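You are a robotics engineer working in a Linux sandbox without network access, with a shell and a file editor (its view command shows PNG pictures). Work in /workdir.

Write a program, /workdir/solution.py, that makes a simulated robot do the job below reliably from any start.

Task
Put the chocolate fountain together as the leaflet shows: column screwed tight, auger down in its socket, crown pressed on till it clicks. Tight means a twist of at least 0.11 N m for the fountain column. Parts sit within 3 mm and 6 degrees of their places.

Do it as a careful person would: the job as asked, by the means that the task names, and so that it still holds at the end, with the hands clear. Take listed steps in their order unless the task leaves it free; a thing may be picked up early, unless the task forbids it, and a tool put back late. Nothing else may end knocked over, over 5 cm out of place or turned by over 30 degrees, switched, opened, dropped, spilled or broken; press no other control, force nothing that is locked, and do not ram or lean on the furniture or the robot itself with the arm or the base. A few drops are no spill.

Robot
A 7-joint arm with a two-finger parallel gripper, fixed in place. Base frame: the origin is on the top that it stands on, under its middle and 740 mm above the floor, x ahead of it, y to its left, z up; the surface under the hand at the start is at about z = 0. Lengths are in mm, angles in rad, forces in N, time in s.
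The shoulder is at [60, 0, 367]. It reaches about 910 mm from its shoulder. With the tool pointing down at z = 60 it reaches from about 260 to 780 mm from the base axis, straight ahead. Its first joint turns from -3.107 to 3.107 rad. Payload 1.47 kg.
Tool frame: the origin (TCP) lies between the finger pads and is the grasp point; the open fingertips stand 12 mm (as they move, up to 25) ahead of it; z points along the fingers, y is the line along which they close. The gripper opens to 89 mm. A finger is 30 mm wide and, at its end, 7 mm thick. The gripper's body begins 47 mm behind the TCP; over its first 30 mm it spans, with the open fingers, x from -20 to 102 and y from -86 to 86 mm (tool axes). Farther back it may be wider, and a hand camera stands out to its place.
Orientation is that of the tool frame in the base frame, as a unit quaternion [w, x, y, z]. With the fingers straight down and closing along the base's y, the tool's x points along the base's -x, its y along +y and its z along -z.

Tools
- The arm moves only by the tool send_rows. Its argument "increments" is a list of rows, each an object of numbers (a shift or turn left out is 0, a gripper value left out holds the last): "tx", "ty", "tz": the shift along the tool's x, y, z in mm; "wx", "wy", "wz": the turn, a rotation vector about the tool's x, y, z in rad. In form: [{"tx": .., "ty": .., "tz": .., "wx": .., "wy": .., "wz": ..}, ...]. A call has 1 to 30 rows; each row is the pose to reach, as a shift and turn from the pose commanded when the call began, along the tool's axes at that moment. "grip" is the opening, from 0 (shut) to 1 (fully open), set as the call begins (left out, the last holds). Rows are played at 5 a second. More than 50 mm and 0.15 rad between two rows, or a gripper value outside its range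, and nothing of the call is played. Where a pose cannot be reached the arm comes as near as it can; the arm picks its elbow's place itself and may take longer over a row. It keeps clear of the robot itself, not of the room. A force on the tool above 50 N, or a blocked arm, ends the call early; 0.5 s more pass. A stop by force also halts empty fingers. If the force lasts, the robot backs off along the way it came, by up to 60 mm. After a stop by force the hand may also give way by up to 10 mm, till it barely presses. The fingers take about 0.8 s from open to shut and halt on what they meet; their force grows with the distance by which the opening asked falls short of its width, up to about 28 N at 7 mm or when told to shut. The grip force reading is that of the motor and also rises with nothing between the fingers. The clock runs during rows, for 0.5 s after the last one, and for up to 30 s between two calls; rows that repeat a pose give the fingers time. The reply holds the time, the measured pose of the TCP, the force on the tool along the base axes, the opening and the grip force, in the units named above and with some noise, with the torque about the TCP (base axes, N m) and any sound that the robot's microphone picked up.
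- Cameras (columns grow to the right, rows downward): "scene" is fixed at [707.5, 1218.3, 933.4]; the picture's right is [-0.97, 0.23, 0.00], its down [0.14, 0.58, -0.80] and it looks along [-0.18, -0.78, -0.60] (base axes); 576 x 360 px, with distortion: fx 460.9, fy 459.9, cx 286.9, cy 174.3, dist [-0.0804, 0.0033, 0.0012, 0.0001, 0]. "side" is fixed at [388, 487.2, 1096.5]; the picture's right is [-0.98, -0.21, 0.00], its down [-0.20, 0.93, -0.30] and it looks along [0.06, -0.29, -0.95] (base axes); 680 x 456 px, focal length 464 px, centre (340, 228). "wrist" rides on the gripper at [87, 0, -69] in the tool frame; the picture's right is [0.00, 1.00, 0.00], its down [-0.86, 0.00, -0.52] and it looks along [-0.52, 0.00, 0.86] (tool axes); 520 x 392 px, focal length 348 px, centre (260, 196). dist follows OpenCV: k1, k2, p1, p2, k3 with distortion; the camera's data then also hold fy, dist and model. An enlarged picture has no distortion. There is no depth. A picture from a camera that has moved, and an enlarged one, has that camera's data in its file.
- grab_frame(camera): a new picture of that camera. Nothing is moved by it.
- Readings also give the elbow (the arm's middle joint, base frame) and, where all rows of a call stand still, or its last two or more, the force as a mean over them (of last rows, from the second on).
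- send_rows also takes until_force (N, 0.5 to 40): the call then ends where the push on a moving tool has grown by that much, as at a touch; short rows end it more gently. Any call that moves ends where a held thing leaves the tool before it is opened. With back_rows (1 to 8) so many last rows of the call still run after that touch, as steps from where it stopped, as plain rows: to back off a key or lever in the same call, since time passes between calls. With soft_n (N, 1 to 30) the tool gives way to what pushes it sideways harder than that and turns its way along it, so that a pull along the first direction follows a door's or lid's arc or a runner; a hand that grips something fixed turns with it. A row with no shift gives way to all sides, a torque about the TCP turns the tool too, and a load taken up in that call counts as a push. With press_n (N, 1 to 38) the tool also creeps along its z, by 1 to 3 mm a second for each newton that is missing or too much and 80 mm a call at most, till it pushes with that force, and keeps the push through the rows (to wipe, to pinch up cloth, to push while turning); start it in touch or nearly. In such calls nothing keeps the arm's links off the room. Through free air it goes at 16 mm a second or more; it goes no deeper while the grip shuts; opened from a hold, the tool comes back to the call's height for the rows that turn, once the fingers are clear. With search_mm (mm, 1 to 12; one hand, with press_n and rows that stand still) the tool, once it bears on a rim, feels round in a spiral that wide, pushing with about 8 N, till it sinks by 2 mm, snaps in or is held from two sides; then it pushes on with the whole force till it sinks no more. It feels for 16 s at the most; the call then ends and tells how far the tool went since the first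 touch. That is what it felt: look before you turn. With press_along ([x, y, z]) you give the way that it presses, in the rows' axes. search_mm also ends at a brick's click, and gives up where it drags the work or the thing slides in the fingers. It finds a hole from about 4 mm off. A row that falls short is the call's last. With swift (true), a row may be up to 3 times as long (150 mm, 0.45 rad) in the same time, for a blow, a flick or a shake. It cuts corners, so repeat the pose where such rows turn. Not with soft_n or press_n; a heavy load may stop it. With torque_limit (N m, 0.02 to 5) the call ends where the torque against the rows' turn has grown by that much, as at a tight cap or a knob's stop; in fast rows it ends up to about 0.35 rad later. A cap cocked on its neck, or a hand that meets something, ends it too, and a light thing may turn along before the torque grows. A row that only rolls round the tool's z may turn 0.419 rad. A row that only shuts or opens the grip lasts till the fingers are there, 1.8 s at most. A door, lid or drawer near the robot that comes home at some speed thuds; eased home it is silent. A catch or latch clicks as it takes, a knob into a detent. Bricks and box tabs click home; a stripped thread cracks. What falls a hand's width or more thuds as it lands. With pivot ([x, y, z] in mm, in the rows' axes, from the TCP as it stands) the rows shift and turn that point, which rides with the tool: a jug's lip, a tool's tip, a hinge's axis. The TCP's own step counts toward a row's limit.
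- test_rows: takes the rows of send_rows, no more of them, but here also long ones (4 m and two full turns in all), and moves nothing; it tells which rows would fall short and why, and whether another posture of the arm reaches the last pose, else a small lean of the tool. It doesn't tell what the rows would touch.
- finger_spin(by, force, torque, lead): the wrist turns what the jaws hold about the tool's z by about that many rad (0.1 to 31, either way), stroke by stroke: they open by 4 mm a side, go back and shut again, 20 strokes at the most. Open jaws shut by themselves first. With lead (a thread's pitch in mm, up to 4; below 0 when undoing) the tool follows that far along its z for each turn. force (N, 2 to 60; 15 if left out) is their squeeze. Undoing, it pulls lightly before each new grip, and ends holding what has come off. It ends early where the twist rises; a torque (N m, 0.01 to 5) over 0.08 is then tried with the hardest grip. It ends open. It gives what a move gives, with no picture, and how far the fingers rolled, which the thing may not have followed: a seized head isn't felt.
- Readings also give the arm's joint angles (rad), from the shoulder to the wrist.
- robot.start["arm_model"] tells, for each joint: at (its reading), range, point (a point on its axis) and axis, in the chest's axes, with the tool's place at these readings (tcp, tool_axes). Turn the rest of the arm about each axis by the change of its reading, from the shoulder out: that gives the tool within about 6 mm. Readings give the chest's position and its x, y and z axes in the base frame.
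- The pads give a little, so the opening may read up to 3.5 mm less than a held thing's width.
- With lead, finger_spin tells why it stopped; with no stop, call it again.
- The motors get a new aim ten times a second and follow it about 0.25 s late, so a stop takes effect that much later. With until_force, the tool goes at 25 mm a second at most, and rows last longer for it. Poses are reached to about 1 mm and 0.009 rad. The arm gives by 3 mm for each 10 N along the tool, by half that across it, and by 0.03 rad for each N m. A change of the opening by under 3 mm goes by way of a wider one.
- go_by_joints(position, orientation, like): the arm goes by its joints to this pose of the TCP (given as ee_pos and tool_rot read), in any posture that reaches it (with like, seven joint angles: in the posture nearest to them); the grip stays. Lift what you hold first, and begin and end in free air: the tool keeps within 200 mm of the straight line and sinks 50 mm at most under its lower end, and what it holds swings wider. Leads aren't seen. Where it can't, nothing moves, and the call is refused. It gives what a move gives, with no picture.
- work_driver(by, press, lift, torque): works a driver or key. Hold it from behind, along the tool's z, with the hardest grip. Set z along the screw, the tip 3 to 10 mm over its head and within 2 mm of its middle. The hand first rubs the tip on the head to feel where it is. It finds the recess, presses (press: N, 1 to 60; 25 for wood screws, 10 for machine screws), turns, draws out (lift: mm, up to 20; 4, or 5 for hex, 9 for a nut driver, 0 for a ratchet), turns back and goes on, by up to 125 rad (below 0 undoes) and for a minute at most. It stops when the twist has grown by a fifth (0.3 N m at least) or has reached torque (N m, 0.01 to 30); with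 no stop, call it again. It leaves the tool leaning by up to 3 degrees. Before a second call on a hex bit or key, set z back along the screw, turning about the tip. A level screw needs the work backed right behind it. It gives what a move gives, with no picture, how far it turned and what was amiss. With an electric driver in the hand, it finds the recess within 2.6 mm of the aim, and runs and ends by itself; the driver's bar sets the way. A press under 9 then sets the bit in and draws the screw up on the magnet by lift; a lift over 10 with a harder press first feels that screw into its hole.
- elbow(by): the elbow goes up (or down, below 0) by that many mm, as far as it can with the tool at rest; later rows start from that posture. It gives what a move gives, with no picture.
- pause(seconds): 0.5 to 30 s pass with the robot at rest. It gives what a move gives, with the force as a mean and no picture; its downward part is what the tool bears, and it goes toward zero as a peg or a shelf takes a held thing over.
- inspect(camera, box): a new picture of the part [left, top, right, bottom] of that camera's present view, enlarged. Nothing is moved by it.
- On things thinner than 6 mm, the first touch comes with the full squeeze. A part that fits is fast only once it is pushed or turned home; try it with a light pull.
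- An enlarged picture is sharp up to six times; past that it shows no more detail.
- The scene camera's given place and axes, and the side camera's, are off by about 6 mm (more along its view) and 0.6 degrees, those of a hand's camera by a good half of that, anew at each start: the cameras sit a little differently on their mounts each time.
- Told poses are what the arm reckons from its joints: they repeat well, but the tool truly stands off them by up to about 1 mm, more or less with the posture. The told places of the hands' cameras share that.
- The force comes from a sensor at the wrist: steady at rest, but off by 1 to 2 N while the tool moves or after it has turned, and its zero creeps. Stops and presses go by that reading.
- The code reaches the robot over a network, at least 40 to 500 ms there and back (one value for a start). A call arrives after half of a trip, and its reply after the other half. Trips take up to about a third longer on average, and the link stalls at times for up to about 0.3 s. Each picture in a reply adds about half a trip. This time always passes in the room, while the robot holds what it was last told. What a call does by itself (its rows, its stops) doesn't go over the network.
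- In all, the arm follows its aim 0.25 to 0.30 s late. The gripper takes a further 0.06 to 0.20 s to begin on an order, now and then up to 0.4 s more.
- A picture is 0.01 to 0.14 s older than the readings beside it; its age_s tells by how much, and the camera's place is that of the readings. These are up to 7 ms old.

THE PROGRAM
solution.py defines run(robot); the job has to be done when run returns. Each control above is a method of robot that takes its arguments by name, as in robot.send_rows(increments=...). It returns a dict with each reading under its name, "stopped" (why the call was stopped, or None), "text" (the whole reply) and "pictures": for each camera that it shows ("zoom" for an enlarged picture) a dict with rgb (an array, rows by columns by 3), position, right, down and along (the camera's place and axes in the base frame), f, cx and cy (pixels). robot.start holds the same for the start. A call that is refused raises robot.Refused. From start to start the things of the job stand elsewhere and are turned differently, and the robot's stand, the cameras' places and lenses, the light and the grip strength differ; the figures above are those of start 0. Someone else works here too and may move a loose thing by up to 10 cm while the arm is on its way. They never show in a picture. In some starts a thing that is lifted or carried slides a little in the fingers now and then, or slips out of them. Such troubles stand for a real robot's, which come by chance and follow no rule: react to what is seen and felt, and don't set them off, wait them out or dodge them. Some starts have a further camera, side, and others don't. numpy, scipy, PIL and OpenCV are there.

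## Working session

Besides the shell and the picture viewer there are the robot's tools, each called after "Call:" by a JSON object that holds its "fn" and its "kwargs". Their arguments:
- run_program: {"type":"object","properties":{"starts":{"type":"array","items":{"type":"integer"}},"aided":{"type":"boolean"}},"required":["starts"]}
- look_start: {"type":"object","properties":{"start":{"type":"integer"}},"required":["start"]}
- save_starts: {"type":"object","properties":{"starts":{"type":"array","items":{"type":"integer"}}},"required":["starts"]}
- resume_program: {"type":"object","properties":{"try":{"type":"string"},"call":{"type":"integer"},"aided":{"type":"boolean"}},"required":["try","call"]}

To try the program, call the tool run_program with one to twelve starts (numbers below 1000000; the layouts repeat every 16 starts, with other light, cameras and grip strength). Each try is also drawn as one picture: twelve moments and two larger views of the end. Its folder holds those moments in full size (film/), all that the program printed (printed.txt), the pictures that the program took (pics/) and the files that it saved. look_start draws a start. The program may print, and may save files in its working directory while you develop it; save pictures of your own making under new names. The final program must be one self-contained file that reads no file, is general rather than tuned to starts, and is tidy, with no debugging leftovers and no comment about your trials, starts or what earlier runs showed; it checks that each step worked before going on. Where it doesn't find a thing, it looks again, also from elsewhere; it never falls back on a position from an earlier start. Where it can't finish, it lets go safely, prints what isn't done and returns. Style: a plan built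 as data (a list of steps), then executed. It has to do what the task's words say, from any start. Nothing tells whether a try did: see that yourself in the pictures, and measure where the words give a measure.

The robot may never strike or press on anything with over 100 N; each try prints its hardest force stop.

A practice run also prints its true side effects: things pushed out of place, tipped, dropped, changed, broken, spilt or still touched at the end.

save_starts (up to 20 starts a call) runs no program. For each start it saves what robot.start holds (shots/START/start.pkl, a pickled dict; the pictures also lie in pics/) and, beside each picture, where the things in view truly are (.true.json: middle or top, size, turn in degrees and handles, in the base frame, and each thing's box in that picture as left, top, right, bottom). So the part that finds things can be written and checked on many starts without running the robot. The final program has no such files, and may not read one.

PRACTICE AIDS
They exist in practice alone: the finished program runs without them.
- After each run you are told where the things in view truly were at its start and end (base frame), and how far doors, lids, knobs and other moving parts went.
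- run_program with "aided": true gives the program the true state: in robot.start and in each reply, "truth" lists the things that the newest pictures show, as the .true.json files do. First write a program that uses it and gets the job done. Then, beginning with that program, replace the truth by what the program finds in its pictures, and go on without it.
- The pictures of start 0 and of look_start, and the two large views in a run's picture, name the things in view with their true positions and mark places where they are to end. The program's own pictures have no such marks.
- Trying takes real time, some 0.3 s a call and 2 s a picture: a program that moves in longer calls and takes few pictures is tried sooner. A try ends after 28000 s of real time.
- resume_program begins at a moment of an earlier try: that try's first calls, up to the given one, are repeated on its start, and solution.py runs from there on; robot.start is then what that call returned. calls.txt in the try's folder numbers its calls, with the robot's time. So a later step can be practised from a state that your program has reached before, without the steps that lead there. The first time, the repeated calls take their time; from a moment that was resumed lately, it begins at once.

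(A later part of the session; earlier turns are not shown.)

```bash
cd /workdir && cat src/25_search.py src/30_arm.py
```

```text
# ---------------------------------------------------------------- searching whole pictures

SEARCH_CELL = 80
ON_THE_BENCH = (30, 30, 0.1, 1e-3, 1e-3, 0.05)


def find_board(views):
    """The red board's rough pose, with its y axis pointing away from the robot, or None."""
    cell = 10.0
    xs, ys = np.arange(-400, 1400, cell), np.arange(-1100, 1100, cell)
    grid = np.dstack([*np.meshgrid(xs, ys), np.full((len(ys), len(xs)), BOARD_TOP)])
    red = np.zeros(grid.shape[:2], np.float32)
    for view in views:
        redness = np.log(cv2.blur(view.rgb, (3, 3)) + 8.0).astype(np.float32) @ np.float32([1, -2, 1])
        mask = np.clip((redness - np.median(redness) - 0.3) / 0.25, 0, 1)
        red = np.maximum(red, cv2.remap(mask, view.project(grid).astype(np.float32), None, cv2.INTER_LINEAR))
    offsets = np.dstack(np.meshgrid(*[np.arange(-45, 46) * cell] * 2))
    best = Sight(0.3, None)
    for angle in np.radians(np.arange(0, 180, 1.5)):
        beyond = (np.abs(offsets @ pose(turn=angle * Z)[:2, :2]) - BOARD_HALF).max(2)
        inside = np.clip(0.5 - beyond / cell, 0, 1)
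        border = np.clip(5.5 - beyond / cell, 0, 1) - inside
        kernel = inside / inside.sum() - 0.5 * border / border.sum()
        _, score, _, (column, row) = cv2.minMaxLoc(cv2.filter2D(red, -1, kernel, borderType=cv2.BORDER_CONSTANT))
        if score > best.score:
            best = Sight(score, pose((xs[column], ys[row], 0), angle * Z))
    if best.pose is not None and local(best.pose, np.zeros(3))[1] > 0:
        return best.pose @ pose(turn=np.pi * Z)
    return best.pose


def find_leaflet(views, board):
    """The pose of the leaflet that stands behind the board, or None."""
    shape, best = SHAPES['leaflet'], Sight(0.0, None)
    for x in range(-420, 421, 60):
        T = board @ pose((x, 180, 0))
        view = max(views, key=lambda view: view.shows(view.project(carry(T, shape.fins))).sum())
        guesses = [T @ pose(turn=angle * Z) for angle in np.radians(np.arange(-6, 7))]
        T = match(view, shape, guesses, 45, keep=2, slack=ON_THE_BENCH, blur=3).pose
        T = refine(views, shape, T, slack=ON_THE_BENCH, blur=3).pose
        traces = [Trace(view, shape, T, 3) for view in views]
        beyond_chance = sum(trace.support(T) - 0.22 * trace.weights.sum() for trace in traces)
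        if beyond_chance > best.score:
            best = Sight(beyond_chance, T)
    return best.pose


def attitudes(shape, T, tilts, fineness=1.0):
    """The pose T with the shape's axis tipped every way by these degrees, about its middle."""
    step = 7.0 / fineness / shape.reach
    spins = around(int(shape.spin_period * shape.radius * fineness / 7) + 1) * shape.spin_period / (2 * np.pi)
    return [turned(T @ pose(turn=spin * Z), tilt * T[:3, :3] @ heading(way), shape.middle(T))
            for tilt in np.radians(tilts) for way in around(int(2 * np.pi * np.sin(tilt) / step) + 1)
            for spin in spins]


def resting(shape, T, floor):
    """The pose T, raised or lowered till the shape touches that height."""
    r, h = shape.hull.T
    return shifted(T, (floor - np.min(T[2, 3] + h * T[2, 2] - r * norm(T[:2, 2]))) * Z)


def unexplained(view, factor, room, name, top):
    """A reduced view that shows the bench up to that height, less the known things but the named one."""
    view = view.reduced(factor)
    view.tint, before = 1.5, view.free
    view.free = np.ones_like(before)
    bench = carry(room.board, corners(*np.linspace(20 - TABLE_HALF, TABLE_HALF - 20, 12).T, (0, top)))
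    view.cover(bench[local(view.camera, bench)[:, 2] > 50])
    view.free = before * (1 - view.free)
    for shape, T in room.others(name):
        view.cover(part_balls(shape, T)[:, :3])
    view.cover(corners(*np.transpose(STAND)))
    view.cover(carry(room.leaflet, SHAPES['leaflet'].fins.reshape(-1, 3)))
    for edge in SHAPES['board'].fins:
        view.cover(carry(room.board, (edge[:, None] + corners((-4, 4), (-4, 4), (-BOARD_TOP, 0))).reshape(-1, 3)))
    return view


def search(views, name, tilts, spots, room):
    """Where around the spots the part may rest at one of the tilts, the likeliest places first."""
    shape, found = room.shapes[name], []
    turns = attitudes(shape, pose(), tilts, 0.7)
    top = 2 * shape.middle(resting(shape, turns[0], 0))[2]
    fine, coarse = ([unexplained(view, factor, room, name, top * (top > 60)) for view in views]
                    for factor in (1, 1 + (shape.reach > 80)))
    for spot in spots:
        probes = spot + corners(*[(-SEARCH_CELL, 0, SEARCH_CELL)] * 2, (0, top))
        shown = [view.shows(view.project(probes)).mean() - degrees_between(view.eye - spot, Z) / 200 for view in views]
        for index in [i for i in np.argsort(shown)[-2:] if shown[i] > max(max(shown) - 0.25, 0)]:
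            view = coarse[index]
            for T in turns:
                T = resting(shape, shifted(T, spot), room.ground(spot))
                middle = shape.middle(T)
                span = int(0.65 * SEARCH_CELL / view.pixel_size(middle)) + 1
                _, score, _, at = cv2.minMaxLoc(view.slide(shape, T, span))
                T = shifted(T, view.at_height(view.project(middle) + at - span, middle[2]) - middle)
                found.append((score, T, index))
    found.sort(key=lambda item: -item[0])
    places, sights = [], []
    for _, T, index in found:
        middle = shape.middle(T)
        if len(sights) < 12 and all(norm(middle - place) > 15 for place in places) and not room.taken(middle, name):
            places.append(middle)
            how = dict(slack=(30, 30, 3, 0.2, 0.2, 0.5), expected=T)
            T = match(fine[index], shape, attitudes(shape, T, PARTS[name].tilts), 10, keep=2, **how).pose
            score, T = refine(fine, shape, T, blur=3, **how)
            shown = sum(view.shows(view.outline(shape, T, 5)[1]).mean() for view in fine)
            sights.append(Sight(score * min(shown, 1) ** 0.5, T))
    return sorted(sights, key=lambda sight: -sight.score)


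# ---------------------------------------------------------------- the arm and the room

FULL_GAP = 89.0
CAMERA_MOUNT = frame((86.7, 0, -69.4), (-0.517, 0, 0.856), Y)
WRIST_BALL = (0, 0, -250, 75)
STAND = (-125, -133, -50), (143, 218, 102)


def fingers_shape(gap):
    """The edges of the fingertips that the hand camera sees against the room, in the tool frame."""
    tip, y = tip_reach(gap) - 0.5, gap / 2 + 0.4
    one = np.array([[(-12, y, tip), (12, y, tip)], [(-15.5, y, tip - 4), (-15.5, y, tip - 28)],
                    [(15.5, y + 6.7, tip - 3), (15.5, y + 6.7, tip - 15)], [(14.5, y + 1, tip), (14.5, y + 5.7, tip)]])
    return drawing(np.r_[one, one * [1, -1, 1]], 30, 2)


def finger_balls(gap):
    tip, y = tip_reach(gap), gap / 2
    one = [(x, y + 3.2, tip - back, 3.2) for x in (-12.5, -4, 4, 12.5) for back in (3.5, 14, 30)]
    one += [(x, y + 7, tip - back, 5) for x in (-4, 4) for back in (15, 30)]
    return np.r_[one, np.array(one) * [1, -1, 1, 1]]


def palm_balls(gap):
    """Balls (x, y, z, radius) that fill the hand behind its fingers, camera included."""
    tip, y = tip_reach(gap), gap / 2
    one = [(-6, y + 10, tip - 48, 8), (6, y + 10, tip - 48, 8), (0, y + 26, tip - 62, 11),
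           (0, 40 + 0.8 * y, -45 - y / 2, 12), (0, 20, -88, 30), (0, 10, -125, 35), (-45, 5, -93, 15),
           (-45, 5, -110, 15), (93, 8, -82, 17), (62, 3, -103, 11)]
    one += [(x, side, -60, 14) for x in (-10, 10) for side in (6, 21, 36)] + [(24, 4, -52, 6), (24, 14, -52, 6)]
    return np.r_[one, np.array(one) * [1, -1, 1, 1]]


def part_balls(shape, T):
    outline = np.concatenate([np.linspace(a, b, int(norm(b - a) / 20) + 1, endpoint=False)
                              for a, b in zip(shape.hull, shape.hull[1:])] + [shape.hull[-1:]])
    points = carry(T, [r * heading(angle) + h * Z for r, h in outline for angle in around(6 + int(r / 6))])
    return np.c_[points, np.full(len(points), 2.0)]


def box_distance(points, low, high):
    beyond = np.maximum(low - points, points - high)
    return norm(np.maximum(beyond, 0), axis=-1) + np.minimum(beyond.max(-1), 0)


class Room:
    """What the arm has to keep clear of. The bench and its shelf are laid out from the red board."""

    def __init__(self, board):
        self.board = board
        self.leaflet = None
        self.shapes, self.parts, self.built = dict(SHAPES), {}, ['base']
        self.unknown_below = 280.0

    def ground(self, points):
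        return BOARD_TOP * np.all(np.abs(local(self.board, points)[..., :2]) < BOARD_HALF, axis=-1)

    def others(self, *names):
        return [(self.shapes[name], T) for name, T in self.parts.items() if name not in names]

    def seat(self, name):
        return self.parts['base'] @ pose(PARTS[name].seat * Z)

    def build(self, name):
        """Counts the part as one with the base from now on."""
        self.parts.pop(name, None)
        self.built.append(name)
        self.shapes['base'] = assembled(self.built)

    def taken(self, point, name):
        """Whether that point is off the bench, or something other than the named part stands there."""
        if np.any(np.abs(local(self.board, point)[:2]) > TABLE_HALF) or self.leaflet_distance(point) < 0:
            return True
        return any(shape.distance(T, point) < 3 or norm(shape.middle(T) - point) < 30
                   for shape, T in self.others(name, 'holder'))

    def spots(self, cell):
        """A grid over the bare bench within the arm's reach."""
        grid = carry(self.board, corners(*[np.arange(cell / 2 - half, half, cell) for half in TABLE_HALF], [0]))
        free = np.minimum(box_distance(grid + 20 * Z, *STAND), self.leaflet_distance(grid + 30 * Z))
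        return grid[(free > -20) & (norm(grid, axis=1) < 1000)]

    def leaflet_distance(self, points, open_sides=False):
        """The leaflet's stand is a wedge, of which only the sheet, the foot and a narrower prop are solid."""
        if self.leaflet is None:
            return np.full(np.shape(points)[:-1], np.inf)
        p = local(self.leaflet, points)
        box = box_distance(p, (-LEAFLET_HALF_WIDTH, 0, 0), (LEAFLET_HALF_WIDTH, LEAFLET_DEPTH, LEAFLET_HEIGHT))
        sheet = p @ unit(np.array([0, -LEAFLET_HEIGHT, LEAFLET_LEAN]))
        hollow = np.min([-sheet - 6, p[..., 2] - 4, np.abs(p[..., 0]) - LEAFLET_PROP], axis=0)
        return np.max([box, sheet, hollow] if open_sides else [box, sheet], axis=0) - 2

    def distance(self, points, skip=(), ground=True):
        b = local(self.board, points)
        board = box_distance(b, (*-BOARD_HALF, 0), (*BOARD_HALF, BOARD_TOP))
        shelf = np.hypot(np.maximum(170 - b[..., 1], 0), np.maximum(515 - b[..., 2], 0))
        posts = np.hypot(np.abs(b[..., 0]) - 585, b[..., 1] - 385) - 40
        stand = box_distance(points, *STAND)
        pole = norm(points[..., :2] - (-85, 160), axis=-1) - 30
        gaps = [450 - b[..., 1], shelf, posts, stand, pole, self.leaflet_distance(points, open_sides=True)]
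        if ground:
            gaps += [points[..., 2] - self.unknown_below, board]
        gaps = np.min(gaps, axis=0)
        low = points[..., 2] < 400
        for shape, T in self.others(*skip):
            gaps[low] = np.minimum(gaps[low], shape.distance(T, points[low]))
        return gaps


class Kinematics:
    """The arm's model; every method takes many postures at once."""

    ROLLS = [0, 2, 4, 6]

    def __init__(self, start):
        model, chest = start['arm_model'], np.array(start['chest position'])
        self.at, self.limits = np.array(model['at']), np.array(model['range']).T
        self.points, self.axes = chest + model['point'], unit(np.array(model['axis']))
        self.tool = frame(chest + model['tcp'], self.axes[6], model['tool_axes'][0])
        self.cross = np.array([np.cross(np.eye(3), axis) for axis in self.axes])
        p, a = self.points, self.axes
        balls = [(2, p[1] + share * (p[2] - p[1]), 72) for share in (0.35, 0.7)] + [(2, p[3], 85)]
        balls += [(4, p[4] - back * a[4], 62) for back in (300, 230, 160)]
        balls += [(4, p[4] - back * a[4] + side * a[5], 52) for back, side in ((140, -50), (70, -62), (0, -50), (0, 5))]
        balls += [(5, p[6] - back * a[6], 42) for back in (15, 55, 95)]
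        self.ball_links, self.ball_centres, self.ball_radii = map(np.array, zip(*balls))

    def links(self, q):
        change = (np.atleast_2d(q) - self.at)[..., None, None]
        T = np.zeros((len(change), 7, 4, 4))
        T[..., :3, :3] = np.eye(3) + np.sin(change) * self.cross + (1 - np.cos(change)) * (self.cross @ self.cross)
        T[..., :3, 3] = self.points - (T[..., :3, :3] @ self.points[..., None])[..., 0]
        T[..., 3, 3] = 1
        for joint in range(1, 7):
            T[:, joint] = T[:, joint - 1] @ T[:, joint]
        return T

    def tcp(self, q):
        return self.links(q)[:, 6] @ self.tool

    def seeds(self, targets):
        """Plain elbow-up postures that face the targets."""
        wrist = targets[:, :3, 3] - 250 * targets[:, :3, 2] - self.points[0]
        q = np.tile([0.0, 0.2, 0, 1.9, 0, 1.0, 0], (len(targets), 1))
        q[:, 0] = np.arctan2(wrist[:, 1], wrist[:, 0])
        R = self.tcp(q)[:, :3, :3].transpose(0, 2, 1) @ targets[:, :3, :3]
        q[:, 6] = np.arctan2(R[:, 1, 0] - R[:, 0, 1], R[:, 0, 0] + R[:, 1, 1])
        return q

    def solve(self, targets, q=None):
        """Postures for the targets, and which of them arrive. Given postures are carried on from."""
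        fresh = q is None
        q = self.seeds(targets) if fresh else np.array(q)
        rounds = 30 if fresh else 9
        low, high = self.limits
        for i in range(rounds):
            links = self.links(q)
            tcp = links[:, 6] @ self.tool
            miss = np.c_[(targets[:, :3, 3] - tcp[:, :3, 3]) / 300, turn_of(targets @ inv(tcp))]
            axes = (links[..., :3, :3] @ self.axes[..., None])[..., 0]
            points = (links[..., :3, :3] @ self.points[..., None])[..., 0] + links[..., :3, 3]
            Jt = np.concatenate([np.cross(axes, tcp[:, None, :3, 3] - points) / 300, axes], 2)
            J = Jt.transpose(0, 2, 1)
            wish = np.zeros_like(q)
            if fresh and i < rounds - 5:
                wish = 0.8 * (np.clip(q, low + 0.5, high - 0.5) - q) - q * [0, 0, 0.12, 0, 0.04, 0, 0]
            rest = miss[..., None] - J @ wish[..., None]
            step = wish + (Jt @ np.linalg.solve(J @ Jt + 2e-3 * np.eye(6), rest))[..., 0]
            q += step / np.maximum(1, np.abs(step).max(1, keepdims=True) / 0.4)
            if fresh:
                q[:, self.ROLLS] = (q[:, self.ROLLS] + np.pi) % (2 * np.pi) - np.pi
        nimble = np.linalg.eigvalsh(J @ Jt)[:, 0] > 0.07 ** 2
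        return q, nimble & (norm(miss, axis=1) < 4e-3) & self.within_limits(q)

    def within_limits(self, q):
        return np.all((q > self.limits[0] + 0.06) & (q < self.limits[1] - 0.06), axis=1)

    def strain(self, q):
        """How awkward the postures are."""
        low, high = self.limits
        return (2 * np.abs(np.clip(q, low + 0.5, high - 0.5) - q).sum(1) + 0.3 * np.abs(q[:, 2])
                + 0.2 * np.abs(q[:, 4]) + 2 * np.maximum(1.0 - q[:, 3], 0))

    def clearance(self, q, room, hand, skip=()):
        """The least gap between the room and the arm with the balls hand at its tool."""
        links = self.links(q)
        own, tcp = links[:, self.ball_links], links[:, 6] @ self.tool
        arm = (own[..., :3, :3] @ self.ball_centres[..., None])[..., 0] + own[..., :3, 3]
        tool = hand[:, :3] @ tcp[:, :3, :3].transpose(0, 2, 1) + tcp[:, None, :3, 3]
        centres, radii = np.concatenate([arm, tool], 1), np.r_[self.ball_radii + 8, hand[:, 3]]
        gaps = (room.distance(centres, skip) - radii).min(1)
        outer, outer_radii = centres[:, 6:], radii[6:]
        trunk = norm(outer - np.clip(outer, self.points[0] - 300 * Z, self.points[0]), axis=2) - 85
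        upper_arm = (norm(outer[:, :, None] - arm[:, None, :2], axis=3)).min(2) - 60
        return np.minimum(gaps, (np.minimum(trunk, upper_arm) - outer_radii).min(1))


Route = namedtuple('Route', 'cost index joints')


class Arm:
    """Moves the robot, and keeps its latest readings and what it holds."""

    def __init__(self, robot):
        self.robot, self.reading = robot, robot.start
        self.model = Kinematics(robot.start)
        self.room = None
        self.held, self.grip, self.in_hand = None, None, None
        self.clicked = False
        self.chance = np.random.default_rng(0)

    def call(self, control, **arguments):
        try:
            reply = getattr(self.robot, control)(**arguments)
        except self.robot.Refused as refusal:
            raise Trouble(f'{control} was refused: {refusal}') from None
        if 'ee_pos' in reply:
            self.reading = reply
        self.clicked |= any(sound in str(reply.get('heard')) for sound in ('snap', 'click'))
        return reply

    @property
    def tcp(self):
        w, x, y, z = self.reading['tool_rot']
        return pose(self.reading['ee_pos'], Rotation.from_quat([x, y, z, w]).as_rotvec())

    @property
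    def part(self):
        """The pose of the held part."""
        return self.tcp @ self.in_hand

    @property
    def joints(self):
        return np.array(self.reading['joint angles'])

    @property
    def gap(self):
        return self.reading['finger_gap']

    def rest(self):
        """Waits a moment and gives the mean force on the tool."""
        reply = self.call('pause', seconds=0.5)
        return np.array(reply.get('mean force', reply['wrist_force']))

    def hand_balls(self):
        balls = [finger_balls(self.gap), palm_balls(self.gap)]
        if self.held:
            balls.append(part_balls(SHAPES[self.held], self.in_hand))
        return np.concatenate(balls)

    def set_gap(self, gap, rows=2):
        return self.call('send_rows', increments=[{'tz': 0.0}] * rows, grip=float(np.clip(gap / FULL_GAP, 0, 1)))

    def line(self, target, step=20.0, **options):
        """Goes straight to the pose. Tells whether the move ran to its end."""
        change = inv(self.tcp) @ target
        shift, turn = change[:3, 3], turn_of(change)
        count = int(max(norm(shift) / step, norm(turn) / 0.08)) + 1
        if count > 30:
            return self.line(self.tcp @ pose(shift / 2, turn / 2), step, **options) and self.line(target, step, **options)
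        rows = [dict(zip(('tx', 'ty', 'tz', 'wx', 'wy', 'wz'), (np.r_[shift, turn] * (i + 1) / count).tolist()))
                for i in range(count)]
        return not self.call('send_rows', increments=rows, **options)['stopped']

    def settle(self, target, within=0.25):
        """Goes to a pose in free air and takes out what is left over."""
        for _ in range(3):
            change = inv(self.tcp) @ target
            if norm(change[:3, 3]) < within and norm(turn_of(change)) < within / 80:
                break
            if not self.line(target):
                raise Trouble(f'the arm was stopped: {self.reading["stopped"]}')

    def routes(self, paths, hand, margin, costs=0.0, skip=(), here=False):
        """Ranks those paths (rows of tool poses) that the arm can follow with margin to spare.

        here: the arm keeps its present posture, else it may take up any at a path's beginning.
        """
        paths = np.asarray(paths)
        if not len(paths):
            return []
        index = np.arange(len(paths))
        first, ok = self.model.solve(paths[:, 0], np.tile(self.joints, (len(paths), 1)) if here else None)
        q, gaps, strain = first, np.full(len(paths), np.inf), np.zeros(len(paths))
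        for key in range(paths.shape[1]):
            if key:
                q, ok = self.model.solve(paths[index, key], q)
            if ok.any():
                index, q = index[ok], q[ok]
                gaps[index] = np.minimum(gaps[index], self.model.clearance(q, self.room, hand, skip))
                strain[index] = np.maximum(strain[index], self.model.strain(q))
                ok = gaps[index] > margin
            if not ok.any():
                return []
            index, q = index[ok], q[ok]
        costs = costs + strain + 6 / np.clip(gaps - margin + 4, 4, 40) + 0.04 * np.abs(first - self.joints).max(1)
        return [Route(costs[i], i, first[i]) for i in index[np.argsort(costs[index])]]

    def back_out(self):
        """If the arm is close to something, goes straight to where it has more room."""
        hand, tcp = self.hand_balls(), self.tcp
        now = self.model.clearance(self.joints, self.room, hand)[0]
        if now > 20:
            return
        front = -self.room.board[:3, 1]
        ways = unit(np.array([Z, -tcp[:3, 2], front, front + 0.4 * Z, Z - unit(tcp[:3, 3] * [1, 1, 0])]))
        q, open_way, gaps = np.tile(self.joints, (len(ways), 1)), np.ones(len(ways), bool), now
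        best = now + 3, None
        for far in np.arange(15, 200, 15):
            targets = np.array([shifted(tcp, far * way) for way in ways])
            q, ok = self.model.solve(targets, q)
            before, gaps = gaps, self.model.clearance(q, self.room, hand)
            open_way &= ok & (gaps > np.minimum(np.maximum(now, before) - 2, 10))
            worth = np.where(open_way, np.minimum(gaps, 35) - 0.03 * far, -np.inf)
            if worth.max() > best[0]:
                best = worth.max(), targets[worth.argmax()]
        if best[1] is not None:
            self.line(best[1], step=10)

    def rise(self, far):
        """Goes straight up by that much, or as far as there is room."""
        hand, q, top = self.hand_balls(), self.joints[None], None
        margin = min(self.model.clearance(q, self.room, hand)[0] - 3, 30)
        for up in np.arange(20, far, 20):
            T = shifted(self.tcp, up * Z)
            q, ok = self.model.solve(T[None], q)
            if not ok[0] or self.model.clearance(q, self.room, hand)[0] < margin:
                break
            top = T
        if top is not None and not self.line(top):
            raise Trouble(f'the arm was stopped: {self.reading["stopped"]}')

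    def way_to(self, goal):
        """Postures that lead to the goal through free air, by up to two stops, or None. A load goes a short way."""
        ends, hand = np.array([self.joints, goal]), self.hand_balls()
        poses, end_gaps = self.model.tcp(ends), self.model.clearance(ends, self.room, hand)

        def fit(q):
            tcp = self.model.tcp(q)
            from_ends = norm(tcp[:, None, :3, 3] - poses[:, :3, 3], axis=2)
            needed = np.minimum(25, (end_gaps - 3 + 0.15 * np.maximum(from_ends - 50, 0)).min(1))
            good = self.model.within_limits(q) & (self.model.clearance(q, self.room, hand) > needed)
            if self.held:
                tilts, end_tilts = (np.arccos(np.clip((T @ self.in_hand)[:, 2, 2], -1, 1)) for T in (tcp, poses))
                good &= tilts < end_tilts.max() + 0.6
            return good

        @cache
        def free(a, b):
            return fit(np.linspace(nodes[a], nodes[b], int(np.abs(nodes[a] - nodes[b]).max() / 0.035) + 4)[1:]).all()

        shifts = [up * Z - forward * self.room.board[:3, 1] for up, forward in product((50, 130, 240), (0, 120))]
        raised = np.array([shifted(T, shift) for T in poses for shift in shifts])
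        stops = self.model.solve(raised, np.repeat(ends, len(shifts), axis=0))[0]
        scatter = self.chance.normal([0, -0.2, 0, 0, 0, 0, 0], [0.3, 0.35, 0.15, 0.35, 0.3, 0.35, 0.4], (900, 7))
        share, spread = self.chance.random((2, 900, 1))
        stops = np.r_[stops, ends[0] + share * (ends[1] - ends[0]) + (0.2 + spread) * scatter]
        nodes = np.r_[ends, stops[fit(stops)][:110]]
        length = np.abs((nodes[:, None] - nodes) * [1, 1.5, 1, 1, 0.6, 0.6, 0.4]).max(2) + 0.3
        if self.held:
            places = self.model.tcp(nodes)[:, :3, 3]
            length += norm((places[:, None] - places) / [200, 200, 100], axis=2)
        chains = [(0, *stops, 1) for count in range(3) for stops in permutations(range(2, len(nodes)), count)]
        for chain in sorted(chains, key=lambda chain: length[chain[:-1], chain[1:]].sum()):
            if free(*chain[-2:]) and all(map(free, chain, chain[1:])):
                return nodes[list(chain[1:])]
        return None

    def travel(self, routes):
        """Goes to the beginning of the best route to which there is a way, and gives its index."""
        self.back_out()
        for route in routes[:8]:
            way = self.way_to(route.joints)
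            if way is not None and all(self.swing(q) for q in way):
                return route.index
        raise NoWay('there is no free way for the arm')

    def swing(self, goal):
        """Goes by the joints, in pieces short enough for the arm to take the direct way."""
        q = np.linspace(self.joints, goal, 13)
        poses = self.model.tcp(q)
        p = poses[:, :3, 3]
        if norm(p - np.linspace(p[0], p[-1], 13), axis=1).max() > 130 or p[:, 2].min() < min(p[0, 2], p[-1, 2]) - 30:
            return self.swing(q[6]) and self.swing(goal)
        x, y, z, w = Rotation.from_matrix(poses[-1, :3, :3]).as_quat().tolist()
        try:
            reply = self.call('go_by_joints', position=p[-1].tolist(), orientation=[w, x, y, z], like=goal.tolist())
        except Trouble:
            return np.abs(goal - q[0]).max() > 0.4 and self.swing(q[6]) and self.swing(goal)
        if reply['stopped']:
            raise Trouble(f'the arm was stopped: {reply["stopped"]}')
        return True
```

```bash
cd /workdir && cat src/40_eyes.py
```

```text
# ---------------------------------------------------------------- looking with the hand camera

SURE, CERTAIN = 0.34, 0.43
SWEEP_SPOTS = [(-280, -130, 0), (-280, 110, 0), (0, 200, 0), (280, 150, 0), (280, -130, 0), (0, -170, 0)]
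CALIBRATION_LOOKS = [(380, 32, 0), (220, 32, 2), (220, 58, 2.6), (220, 4, 0), (220, 32, -2), (240, 58, -1.2)]


def surroundings(shape, T, margin):
    return (part_balls(shape, T)[:, None, :3] + margin * np.r_[np.eye(3), -np.eye(3)]).reshape(-1, 3)


class Eyes:
    """Takes pictures, and keeps the room's record of where the parts are."""

    def __init__(self, arm):
        self.arm, self.mount = arm, CAMERA_MOUNT
        self.lens = View.of(arm.robot.start['pictures']['wrist'])

    @property
    def room(self):
        return self.arm.room

    def snap(self, points=None):
        """A picture of the hand camera, enlarged so far as it still holds the given points."""
        self.arm.rest()
        tcp, gap = self.arm.tcp, self.arm.gap
        if points is None:
            picture = self.arm.call('grab_frame', camera='wrist')['pictures']['wrist']
        else:
            self.lens.camera = tcp @ self.mount
            pixels = self.lens.project(points)
            middle = np.clip(pixels, 30, self.lens.size - 30).mean(0)
            low = np.maximum(np.minimum(pixels.min(0), middle - 30), 0)
            high = np.minimum(np.maximum(pixels.max(0), middle + 30), self.lens.size)
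            picture = self.arm.call('inspect', camera='wrist', box=[int(v) for v in (*low, *high)])['pictures']['zoom']
        view = View.of(picture)
        view.camera = tcp @ self.mount
        tip = tip_reach(gap)
        for side in (1, -1):
            for half_width, inner, outer, front, back in ((17, -0.7, 7.5, -1, 42), (10, 5, 13, 7, 42),
                                                          (15, 0, 32, 40, 62)):
                view.cover(carry(tcp, corners((-half_width, half_width), side * (gap / 2 + np.array([inner, outer])),
                                              (tip - front, tip - back))))
        return view

    def face(self, point, distance, slant=30.0, bearing=None, target=None):
        """Brings the camera to look at the point from about that distance, slant (degrees) and bearing.

        With target, a part's name, nothing else should stand in the line of sight.
        """
        poses, costs = [], []
        for far, tip, azimuth in product((1, 1.3, 1.7, 2.2), (4, 18, 32, 46, 58), around(12)):
            back = np.cos(np.radians(tip)) * Z + np.sin(np.radians(tip)) * heading(azimuth)
            eye = point + far * distance * back
            cost = 1.5 * (far - 1) + abs(tip - slant) / 25
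            if bearing is not None:
                cost += 1.5 * (1 - np.cos(azimuth - bearing))
            if target:
                probes = point + min(SHAPES[target].reach, 50) * np.array([heading(a) for a in around(6)])
                sight_lines = np.linspace(probes, eye, 60)[4:]
                cost += 6 * np.mean(self.room.distance(sight_lines, (target,), ground=False).min(0) < 4)
            camera = frame(eye, -back, heading(azimuth + np.pi / 2))
            for roll in around(6):
                poses.append([camera @ pose(turn=roll * Z) @ pose(turn=-0.08 * X) @ inv(self.mount)])
                costs.append(cost + 1.5 * max(0.0, poses[-1][0][2, 2] + 0.8))
        hand = np.r_[self.arm.hand_balls(), finger_balls(FULL_GAP), palm_balls(FULL_GAP)]
        self.arm.travel(self.arm.routes(poses, hand, 28, np.array(costs)))
        if not self.arm.held and self.arm.gap < FULL_GAP - 2:
            self.arm.set_gap(FULL_GAP)

    def sweep(self, slant=0):
        """Pictures of the whole bench."""
        views = []
        for spot in carry(self.room.board, SWEEP_SPOTS):
            with suppress(NoWay):
                self.face(spot, 480, slant)
                views.append(self.snap())
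        if not views:
            raise Trouble('the arm cannot look over the bench')
        return views

    def survey(self):
        """Maps the bench and the things on it, and measures how the camera sits on the hand."""
        fixed = [View.of(self.arm.call('grab_frame', camera=camera)['pictures'][camera])
                 for camera in ('scene', 'side') if camera in self.arm.robot.start['pictures']]
        board = next((T for T in (find_board([view]) for view in fixed) if T is not None), None)
        if board is None:
            raise Trouble('the work board is not in sight')
        room = self.arm.room = Room(board)
        views = self.sweep()
        self.map_bench(views)
        room.unknown_below = SHAPES['auger'].height + BOARD_TOP
        self.find('base', views)
        self.calibrate(views)
        self.map_bench(views)
        room.parts['auger'] = room.parts['holder'] = room.board @ pose(HOLDER_ON_BOARD)
        for name in ('large tier', 'medium tier', 'small tier', 'crown', 'guide', 'column'):
            sights = search(views, name, (0, 4) if name == 'column' else (0,), room.spots(SEARCH_CELL), room)
            if name == 'column' and not any(sight.score > 0.4 for sight in sights):
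                sights += search(views, name, PARTS[name].fallen, room.spots(SEARCH_CELL), room)
            if sights:
                room.parts[name] = best_of(sights).pose
        room.unknown_below = 0.0

    def map_bench(self, views):
        board = find_board(views)
        if board is None:
            raise Trouble('the hand camera does not show the work board')
        halved = [view.reduced(2) for view in views]
        self.room.board = refine(halved, SHAPES['board'], board, blur=10, slack=ON_THE_BENCH).pose
        self.room.leaflet = find_leaflet(views, self.room.board)

    def calibrate(self, sweep):
        """Finds the camera's mount from looks at the base and at the fingers, and corrects the sweep by it."""
        shape, T = SHAPES['base'], self.room.parts['base']
        views, fits = [], []
        for distance, slant, bearing in CALIBRATION_LOOKS:
            self.face(on_axis(T, 75), distance, slant, bearing_of(T[:3, 3]) + bearing)
            view = self.snap(carry(T, corners((-105, 105), (-105, 105), (60, 100))))
            sight = match(view, shape, attitudes(shape, T, (0, 3)), 15)
            if sight.score > SURE:
                views.append(view)
                fits.append(sight.pose)
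        if len(views) < len(CALIBRATION_LOOKS) - 1:
            raise Trouble('the base went out of sight')
        mount, T, off = calibrate(views, fits, shape, self.mount)
        if off > 1.2:
            raise Trouble(f'the looks at the base disagree by {off:.1f} mm')
        blurred = View(np.mean([view.rgb for view in sweep], 0), mount, self.lens.f, self.lens.centre)
        fingers = refine([blurred], fingers_shape(FULL_GAP), pose(), blur=4, slack=(5, 5, 5, 1e-4, 1e-4, 1e-4)).pose
        for view in sweep:
            view.camera = view.camera @ inv(self.mount) @ mount
        self.mount = inv(fingers) @ mount
        for view in sweep + views:
            view.camera = view.camera @ inv(mount) @ self.mount
        self.room.parts['base'] = refine(views, shape, T, blur=2.5).pose

    def read_name_plate(self):
        """Tells by its name plate how the base, and with it the auger's six-sided socket, is turned."""
        base, shape = self.room.parts['base'], SHAPES['name plate']
        front, best = -self.room.board[:3, 1], -1.0
        for _ in range(4):
            self.face(on_axis(base, 50), 280, 90, bearing_of(front))
            view = self.snap(surroundings(SHAPES['base'], base, 0))
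            score, T = best_of(refine([view], shape, base @ pose(turn=spin * Z), self.room.others(), blur=2.5,
                                      slack=(0.1, 0.1, 0.1, 1e-4, 1e-4, 0.1)) for spin in around(72))
            front = -T[:3, 1] if score > 0.5 else heading(bearing_of(front) + 1.7)
            facing = front @ heading(bearing_of(view.eye - base[:3, 3]))
            if score > 0.5 and facing > best:
                self.room.parts['base'], best = frame(base[:3, 3], base[:3, 2], T[:3, 0]), facing
            if best > 0.5:
                break

    def spot(self, name, T, tilts=(0,), span=8.0):
        """Looks for the part near the pose T, from where the camera is."""
        shape = self.room.shapes[name]
        view = self.snap(surroundings(shape, T, span + 4))
        return match(view, shape, attitudes(shape, T, tilts), span, self.room.others(name), keep=6,
                     slack=(30, 30, 1, 0.5, 0.5, 0.5), expected=T)

    def confirm(self, name, T):
        """Goes to look at the pose T. If the part is there, notes just how it stands."""
        shape = self.room.shapes[name]
        try:
            self.face(shape.middle(T), 380, 45 if shape.height > 100 and T[2, 2] > 0.5 else 30, target=name)
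        except NoWay:
            return False
        sight = self.spot(name, T, PARTS[name].tilts, 20)
        if sight.score > CERTAIN:
            self.room.parts[name] = sight.pose
        return sight.score > CERTAIN

    def looks_round(self, last, earlier):
        """Pictures and spots to search in them: near the last known pose first, then all over the bench."""
        spots = self.room.spots(SEARCH_CELL)
        if last is not None:
            with suppress(NoWay):
                self.face(last[:3, 3], 430, 15)
                yield [self.snap()], spots[norm(spots[:, :2] - last[:2, 3], axis=1) < 220]
        if earlier:
            yield earlier, spots
        for slant in (0, 35):
            yield self.sweep(slant), spots

    def find(self, name, earlier=()):
        """Makes sure of where the part is, and searches for it if it is not where it was."""
        room, last = self.room, self.room.parts.get(name)
        if last is not None and self.confirm(name, last):
            return
        room.parts.pop(name, None)
        known_below = room.unknown_below
        room.unknown_below = max(known_below, room.shapes[name].height + BOARD_TOP)
        try:
            for views, spots in self.looks_round(last, earlier):
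                for tilts in filter(None, (PARTS[name].tilts[:2], PARTS[name].fallen)):
                    sights = search(views, name, tilts, spots, room)
                    if any(self.confirm(name, sight.pose) for sight in sights[:3] if sight.score > 0.2):
                        return
        finally:
            room.unknown_below = known_below
            if last is not None:
                room.parts.setdefault(name, last)
        raise Trouble(f'the {name} is nowhere to be seen')

    def check_hand(self):
        """Measures how the held part sits between the fingers.

        It may be as it was, have sunk, or have swung too; the simplest of these that fits the picture counts.
        """
        arm, shape = self.arm, SHAPES[self.arm.held]
        view = self.snap(np.r_[surroundings(shape, arm.part, 10), surroundings(shape, shifted(arm.part, -20 * Z), 5)])
        pads = frame(on_axis(arm.tcp, tip_reach(arm.gap) - 6), arm.tcp[:3, 1], -Z)
        view.camera, T = inv(pads) @ view.camera, inv(pads) @ arm.part
        others = [(other, inv(pads) @ place) for other, place in self.room.others()]
        unmoved = refine([view], shape, T, others, slack=(0.05, 0.05, 1, 0.02, 0.02, 2e-3))
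        shifts = corners(range(0, 41, 5), range(-25, 26, 5) if unmoved.score < 0.5 else [0], [0])
        guesses = [pose(shift, angle * Z) @ T for shift in shifts for angle in np.arange(-8, 9) * 4 / shape.reach]
        swung = match(view, shape, guesses, 4, others, level=False, keep=10, slack=(20, 20, 1, 0.02, 0.02, 0.4))
        sunk = refine([view], shape, swung.pose, others, slack=(20, 0.02, 1, 0.02, 0.02, 1e-3), expected=T)
        score, T = best_of([Sight(unmoved.score + 0.08, unmoved.pose), Sight(sunk.score + 0.05, sunk.pose), swung])
        if score > SURE:
            arm.in_hand = inv(arm.tcp) @ pads @ T
        return score > SURE

    def check_fountain(self):
        """Sees, past the held part, that the fountain is still there, and just where."""
        arm, shape, T = self.arm, self.room.shapes['base'], self.room.parts['base']
        view = self.snap(surroundings(shape, T, 3))
        others = [(SHAPES[arm.held], arm.part), *self.room.others('base')]
        sight = refine([view], shape, T, others, slack=(0.3, 0.3, 0.05, 1e-4, 1e-4, 1e-4))
        if sight.score > 0.25:
            self.room.parts['base'] = sight.pose
        return sight.score > 0.25 or Trace(view, shape, T, 1, others).weights.sum() < 60

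    def side_look(self, name, rise, bearing):
        """A close picture of the part that far above its seat, with the camera's pose in the fountain's frame."""
        room, shape, fountain = self.room, SHAPES[name], self.room.shapes['base']
        self.face(on_axis(room.seat(name), rise + shape.height - 15), 250, 58, bearing)
        view = self.snap(surroundings(fountain, room.parts['base'], 5))
        sight = match(view, fountain, [room.parts['base']], 8, [(shape, room.seat(name) @ pose(rise * Z))],
                      slack=(3, 3, 0.2, 2e-3, 2e-3, 2e-3))
        if sight.score < SURE:
            self.find('base')
            room.parts[name] = room.seat(name) @ pose(rise * Z)
            raise Trouble('the fountain was not where it had stood')
        room.parts['base'] = sight.pose
        T = room.seat(name) @ pose(rise * Z)
        showing = carry(T, view.outline(shape, T, 3, [(fountain, sight.pose)])[0])
        view = self.snap((showing[:, None] + corners((-10, 10), (-10, 10), (-10 - rise, 25))).reshape(-1, 3))
        view.camera = inv(sight.pose) @ view.camera
        return view

    def measure(self, name):
        """Looks from two sides at how the part sits on the fountain. Tells whether it is there at all."""
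        room, shape = self.room, SHAPES[name]
        rise = max(0.0, local(room.seat(name), room.parts[name][:3, 3])[2])
        views = [self.side_look(name, rise, None)]
        views.append(self.side_look(name, rise, bearing_of(room.parts['base'][:3, :3] @ -views[0].eye)))
        others, slack = [(room.shapes['base'], pose())], (1, 1, 20, 0.05, 0.05, 0.5)
        guesses = [T for up in np.arange(0, rise + 26, 5)
                   for T in attitudes(shape, pose((PARTS[name].seat + up) * Z), (0,))]
        fits = [match(view, shape, guesses, 4, others, level=False, slack=slack).pose for view in views]
        sight = best_of(refine(views, shape, T, others, blur=2.5, slack=slack) for T in fits)
        if sight.score > SURE:
            room.parts[name] = room.parts['base'] @ sight.pose
        return sight.score > SURE
```

```bash
cd /workdir && head -c 29000 src/50_job.py
```

```text
# ---------------------------------------------------------------- handling the parts

STAND_OFF, LIFT, CARRYING_HEIGHT = 70.0, 45.0, 70.0
CREEP = dict(step=1.5, until_force=4)
GUARDED = dict(step=5, until_force=5)
LIFTING = dict(step=5, until_force=12)
THREAD_PITCH, TIGHTENING = 3.0, 0.25


def tool_poses(T, grip, count=24):
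    """The tool's poses for that grip on a part at pose T, all round the part's axis."""
    return [T @ pose(turn=spin * Z) @ grip.tool for spin in around(count)]


def grip_balls(grip):
    return np.r_[finger_balls(grip.width), finger_balls(grip.opening), palm_balls(grip.opening)]


def backed(tool, far=STAND_OFF):
    return tool @ pose(-far * Z)


def least_cost(routes, default):
    return routes[0].cost if routes else default


def leaning(name, tool, tilt):
    """The pose of the part at rest at the origin, tilted by so many degrees as to raise the tool that holds it."""
    shape = SHAPES[name]
    T = pose(turn=np.radians(tilt) * unit(np.cross(tool[:3, 2], -Z) + 1e-3 * tool[:3, 1]))
    return resting(shape, shifted(T, -shape.middle(T)), 0)


def least_tilt(name, grip):
    """The least tilt at which the part can be let go on the bench with that grip."""
    balls = np.r_[grip_balls(grip), [WRIST_BALL]]
    return next((tilt for tilt in PARTS[name].rights + PARTS[name].fallen
                 if np.all(carry(leaning(name, grip.tool, tilt) @ grip.tool, balls[:, :3])[:, 2] > balls[:, 3] + 2)), 180)


class Job:
    """The steps of the plan. Each checks its result, and may be begun anew after a Trouble."""

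    def __init__(self, robot):
        self.arm = Arm(robot)
        self.eyes = Eyes(self.arm)

    @property
    def room(self):
        return self.arm.room

    def hover(self, name):
        """How far above its seat the part is clear of the fountain."""
        return self.room.shapes['base'].height + 25 - PARTS[name].seat

    def threaded(self, name, T):
        """Whether the part at pose T is on the fountain, at whatever height."""
        p = local(self.room.seat(name), T[:3, 3])
        return norm(p[:2]) < 10 and p[2] < self.hover(name) - 15 and T[2, 2] > 0.8

    def seat_routes(self, name, grip):
        """Routes from above that bring the part to its seat; a six-sided one best in line with the base."""
        seat = self.room.seat(name)
        paths = [[shifted(T, rise * seat[:3, 2]) for rise in np.linspace(self.hover(name), 0, 4)] + [backed(T)]
                 for T in tool_poses(seat, grip)]
        out_of_line = np.abs(np.sin(3 * around(len(paths)))) * bool(SHAPES[name].spin_period)
        return self.arm.routes(paths, grip_balls(grip), 1.5, 3 * out_of_line, skip=(name,))

    def pick_routes(self, name, T, cramped=False):
        """Ways to take the part at pose T, as grips and tool poses, and their routes.

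        Grips with which the part can be put on come first, then those with which it can be set upright.
        cramped: the fingers open no more than they must, and more ways are tried.
        """
        ways, routes = [], []
        for grip in PARTS[name].grips:
            grip = grip._replace(opening=grip.width + 8) if cramped else grip
            tools = tool_poses(T, grip, 12 if name == 'guide' else 96 if cramped else 24)
            paths = [[backed(G, share * STAND_OFF) for share in (1, 0.5, 0.2, 0)]
                     + [shifted(G, share * LIFT * Z) for share in (0.5, 1)] for G in tools]
            found = self.arm.routes(paths, grip_balls(grip), 2, grip.cost, skip=(name,))
            if found:
                onward = least_cost(self.seat_routes(name, grip), 10 + least_tilt(name, grip) / 20)
                routes += [Route(cost + onward, len(ways) + index, joints) for cost, index, joints in found]
            ways += [(grip, G) for G in tools]
        return ways, sorted(routes, key=lambda route: route.cost)

    def pick(self, name):
        arm, room = self.arm, self.room
        ways, routes = self.pick_routes(name, room.parts[name])
        if not routes:
            ways, routes = self.pick_routes(name, room.parts[name], cramped=True)
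        arm.grip, tool = ways[arm.travel(routes)]
        turns = [room.parts[name][:3, 0]]
        tool = self.follow(name, tool, 8)
        turns.append(room.parts[name][:3, 0])
        self.approach(name, tool)
        try:
            arm.settle(self.follow(name, tool, 4), 0.4)
            arm.set_gap(0, 4)
            if not -4.5 < arm.gap - arm.grip.width < 3:
                raise Trouble(f'the fingers closed to {arm.gap:.0f} mm, not on the {arm.grip.width} mm of the {name}')
        except Trouble:
            self.release()
            raise
        T = room.parts.pop(name)
        T = frame(T[:3, 3], T[:3, 2], most_typical(turns + [T[:3, 0]]))
        arm.held, arm.in_hand, arm.clicked = name, inv(arm.tcp) @ T, False
        if not self.threaded(name, arm.part) and not arm.line(shifted(arm.tcp, LIFT * Z), **LIFTING):
            raise Trouble(f'lifting the {name} was stopped: {arm.reading["stopped"]}')

    def follow(self, name, tool, span):
        """Looks at the part again, and moves the tool pose along with what has changed."""
        before = self.room.parts[name]
        score, T = self.eyes.spot(name, before, (0, 4), span)
        if score < SURE:
            raise Trouble(f'the {name} is no longer where it was seen')
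        self.room.parts[name] = T
        return frame(T[:3, 3], T[:3, 2], before[:3, 0]) @ inv(before) @ tool

    def approach(self, name, tool):
        self.arm.set_gap(self.arm.grip.opening)
        self.arm.settle(backed(tool), 0.6)
        if not self.arm.line(tool, **GUARDED):
            self.arm.line(backed(tool), step=10)
            raise Trouble(f'the fingers met something on their way to the {name}')

    def release(self):
        """Opens the fingers and draws them back."""
        arm = self.arm
        if arm.held:
            self.room.parts[arm.held], arm.held = arm.part, None
        arm.set_gap(arm.grip.opening, 3)
        arm.line(backed(arm.tcp), **GUARDED)

    def note_loss(self):
        """If the fingers have closed on nothing, counts the part as having fallen straight down."""
        arm, name = self.arm, self.arm.held
        if name and arm.gap < 0.15 * arm.grip.width:
            T, seat = arm.part, self.room.seat(name)
            fallen = resting(SHAPES[name], T, self.room.ground(T[:3, 3]))
            arm.held, self.room.parts[name] = None, seat if norm(local(seat, T[:3, 3])[:2]) < 15 else fallen
            arm.set_gap(arm.grip.opening)
            raise Trouble(f'the {name} slipped out of the fingers')

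    def check_hold(self):
        seen = self.eyes.check_hand()
        self.note_loss()
        if not seen:
            raise BadHold(f'the {self.arm.held} does not show where it should be held')

    def above_seat(self):
        return local(self.room.seat(self.arm.held), self.arm.part[:3, 3])[2]

    def over_seat(self, rise, spin=0.0):
        """The tool pose that holds the part on the fountain's axis, that far above its seat and turned by spin."""
        seat = self.room.seat(self.arm.held)
        T = frame(on_axis(seat, rise), seat[:3, 2], self.arm.part[:3, 0])
        return T @ pose(turn=spin * Z) @ inv(self.arm.in_hand)

    def aim(self, spin=0.0):
        """Looks at the fountain and the held part, and brings their axes into line."""
        if not self.eyes.check_fountain():
            raise BadHold('the fountain is no longer where it was seen')
        self.check_hold()
        self.arm.settle(self.over_seat(self.above_seat(), spin))

    def lower(self, name, feel):
        """Creeps down till the part touches; if that is too soon, feels round by so many mm for the way on."""
        arm, part = self.arm, PARTS[name]
        stages = [rise for rise in (part.entry + 4, part.entry + 1, part.proud - 5) if rise < self.above_seat() - 1]
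        touched = not all(arm.line(self.over_seat(rise), **CREEP) for rise in stages)
        self.note_loss()
        if feel and self.above_seat() > part.proud + 2.5:
            down = -self.room.parts['base'][:3, 2] @ arm.tcp[:3, :3]
            arm.call('send_rows', increments=[{'tz': 0.0}] * 3, press_n=5, press_along=down.tolist(), search_mm=feel)
        return touched and self.above_seat() < part.proud + 2.5

    def bring_over(self, name):
        """Carries the held part low to a clear spot beside the fountain, and only there up and over it."""
        arm, shape = self.arm, SHAPES[name]
        routes = self.seat_routes(name, arm.grip._replace(tool=inv(arm.in_hand)))
        if not routes:
            raise BadHold(f'the {name} has to be put down and gripped anew')
        above = arm.model.tcp(routes[0].joints)[0]
        foot = carry(above, arm.in_hand[:3, 3])
        spots, costs = self.free_spots(shape.reach, foot)
        paths = [[shifted(above, spot + height * Z - foot) for height in np.linspace(CARRYING_HEIGHT, foot[2], 4)]
                 for spot in spots]
        with suppress(NoWay):
            arm.travel(arm.routes(paths, arm.hand_balls(), 25, costs))
        arm.rise(self.hover(name) + 30 - self.above_seat())
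        arm.travel(routes)

    def put_on(self, name):
        """Lowers the held part along the fountain's axis till it rests, and lets go of it."""
        arm, hover, entry = self.arm, self.hover(name), PARTS[name].entry
        if not self.threaded(name, arm.part):
            self.bring_over(name)
        try:
            if self.above_seat() > entry + 12:
                self.aim()
                arm.line(self.over_seat(entry + 8), **GUARDED)
            for spin, feel in ((0, 0), (0, 3), (0.45, 3), (-0.7, 5)):
                self.note_loss()
                if arm.reading['stopped']:
                    arm.line(self.over_seat(self.above_seat() + 8), **LIFTING)
                self.aim(spin * (name == 'auger'))
                if self.lower(name, feel):
                    if feel and name == 'guide':
                        arm.line(self.over_seat(self.above_seat() + 1), **CREEP)
                    return self.release()
            raise Trouble(f'the {name} stays {self.above_seat():.0f} mm above its seat')
        except Trouble:
            if arm.held:
                arm.line(shifted(arm.tcp, (hover - self.above_seat()) * self.room.parts['base'][:3, 2]), **LIFTING)
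            raise

    def free_spots(self, reach, near):
        """Level spots on the bench with room for a thing of that reach, and how unhandy each is."""
        room = self.room
        spots = room.spots(40)
        b = np.abs(local(room.board, spots)[:, :2])
        free = np.minimum(room.distance(spots + 20 * Z, ground=False), room.distance(spots + 90 * Z, ground=False))
        from_hand, from_near = (norm(spots[:, :2] - point[:2], axis=1) for point in (self.arm.tcp[:3, 3], near))
        costs = (2 * (np.abs((b - BOARD_HALF).max(1)) < reach + 10) + 100 / np.clip(free, 1, 120)
                 + np.abs(norm(spots, axis=1) - 500) / 300 + from_hand / 500 + from_near / 400)
        usable = np.flatnonzero((free > reach + 15) & np.all(b < TABLE_HALF - 100, axis=1))
        best = usable[np.argsort(costs[usable])][:40]
        return spots[best], costs[best]

    def set_down(self):
        """Puts the held part on a free spot from which it can be taken up better: upright, if the grip allows."""
        arm, name = self.arm, self.arm.held
        spots, costs = self.free_spots(SHAPES[name].reach, self.room.board[:3, 3])
        for tilt in PARTS[name].rights + PARTS[name].fallen:
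            T = leaning(name, inv(arm.in_hand), tilt)
            places = [pose(spot + self.room.ground(spot) * Z, spin * Z) @ T for spot, spin in product(spots, around(12))]
            tools = [place @ inv(arm.in_hand) for place in places]
            paths = [[shifted(G, STAND_OFF * Z), G, backed(G)] for G in tools]
            routes = arm.routes(paths, grip_balls(arm.grip), 1.5, np.repeat(costs, 12))[:25]
            if tilt in PARTS[name].fallen:
                routes.sort(key=lambda route: route.cost + least_cost(self.pick_routes(name, places[route.index])[1], 99))
            with suppress(NoWay):
                tool = tools[arm.travel(routes)]
                if arm.line(shifted(tool, 10 * Z), **GUARDED):
                    arm.line(shifted(tool, -8 * Z), **CREEP)
                self.release()
                T = self.room.parts[name]
                T = T if tilt in PARTS[name].fallen else pose(SHAPES[name].middle(T))
                self.room.parts[name] = resting(SHAPES[name], T, self.room.ground(T[:3, 3]))
                return
        raise Trouble(f'there is no place to put the {name} down')

    def misfit(self, name, proud):
        """What is wrong with how the part sits in its seat, where it may stand proud by so much; or None."""
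        T = inv(self.room.seat(name)) @ self.room.parts[name]
        beside, above, askew = norm(SHAPES[name].middle(T)[:2]), T[2, 3], degrees_between(T[:3, 2], Z)
        if beside > 2 or not -2 < above < proud + 2 or askew > 4:
            return f'the {name} is {above:.1f} mm above its seat, {beside:.1f} mm beside it and {askew:.0f} degrees askew'
        return None

    def verify(self, name, proud=0.0):
        fault = self.misfit(name, proud) if self.eyes.measure(name) else f'the {name} does not show in its seat'
        if fault:
            raise Trouble(fault)
        if not proud:
            self.room.build(name)

    def survey(self):
        self.eyes.survey()

    def fetch(self, name):
        """Finds the part and takes it up, unless it turns out to be in its seat."""
        room = self.room
        if name in room.parts and self.threaded(name, room.parts[name]) and self.eyes.measure(name):
            if not self.misfit(name, PARTS[name].proud):
                return
        else:
            if SHAPES[name].spin_period:
                self.eyes.read_name_plate()
            self.eyes.find(name)
        self.pick(name)

    def place(self, name):
        """Fetches the part and puts it on the fountain."""
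        try:
            if not self.arm.held:
                self.fetch(name)
            if self.arm.held:
                self.check_hold()
                self.put_on(name)
        except Trouble as trouble:
            self.note_loss()
            if self.arm.held and isinstance(trouble, (BadHold, NoWay)):
                self.set_down()
                self.eyes.find('base')
            raise
        self.verify(name, PARTS[name].proud)

    def reach_over(self, name, grip):
        """Brings the fingers down along the fountain's axis to the part that stands on it."""
        arm, room = self.arm, self.room
        rise = local(room.seat(name), room.parts[name][:3, 3])[2]
        room.parts[name] = room.seat(name) @ pose(rise * Z)
        arm.grip, tools = grip, tool_poses(room.parts[name], grip)
        tool = tools[arm.travel(arm.routes([[backed(G), G] for G in tools], grip_balls(grip), 2, skip=(name,)))]
        try:
            tool = shifted(tool, self.follow(name, tool, 8)[:3, 3] - tool[:3, 3])
        except Trouble:
            self.eyes.find('base')
            raise
        self.approach(name, tool)
        arm.settle(tool)

    def screw(self, name):
        """Turns the column onto its thread till it is tight."""
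        self.reach_over(name, PARTS[name].grips[0])
        before = self.arm.tcp[2, 3]
        stop = self.arm.call('finger_spin', by=20, force=15, lead=THREAD_PITCH, torque=TIGHTENING)['stopped']
        self.room.parts[name] = shifted(self.room.parts[name], (self.arm.tcp[2, 3] - before) * Z)
        self.release()
        if 'torque asked for' not in str(stop):
            raise Trouble(f'the twist did not rise to {TIGHTENING} N m: {stop}')
        self.verify(name)

    def press(self, name):
        """Presses on the crown's rim with the fingertips till it clicks, unless it has clicked already."""
        arm = self.arm
        if not arm.clicked:
            self.reach_over(name, across((0, 15, SHAPES[name].height + 5, 44, 0))[0]._replace(opening=44))
            above = arm.tcp
            for force in (7, 14, 25):
                if not arm.clicked:
                    arm.line(backed(above, -8 - force / 3), step=1, until_force=force)
                    arm.line(above, step=5)
            self.release()
        if not arm.clicked:
            raise Trouble(f'the {name} has not clicked home')
        self.verify(name)

    def withdraw(self):
        """Leaves the hand empty and well above the work."""
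        if self.room is not None:
            self.note_loss()
            if self.arm.held:
                self.set_down()
            self.eyes.face(carry(self.room.board, SWEEP_SPOTS[-1]), 520, 0)
```

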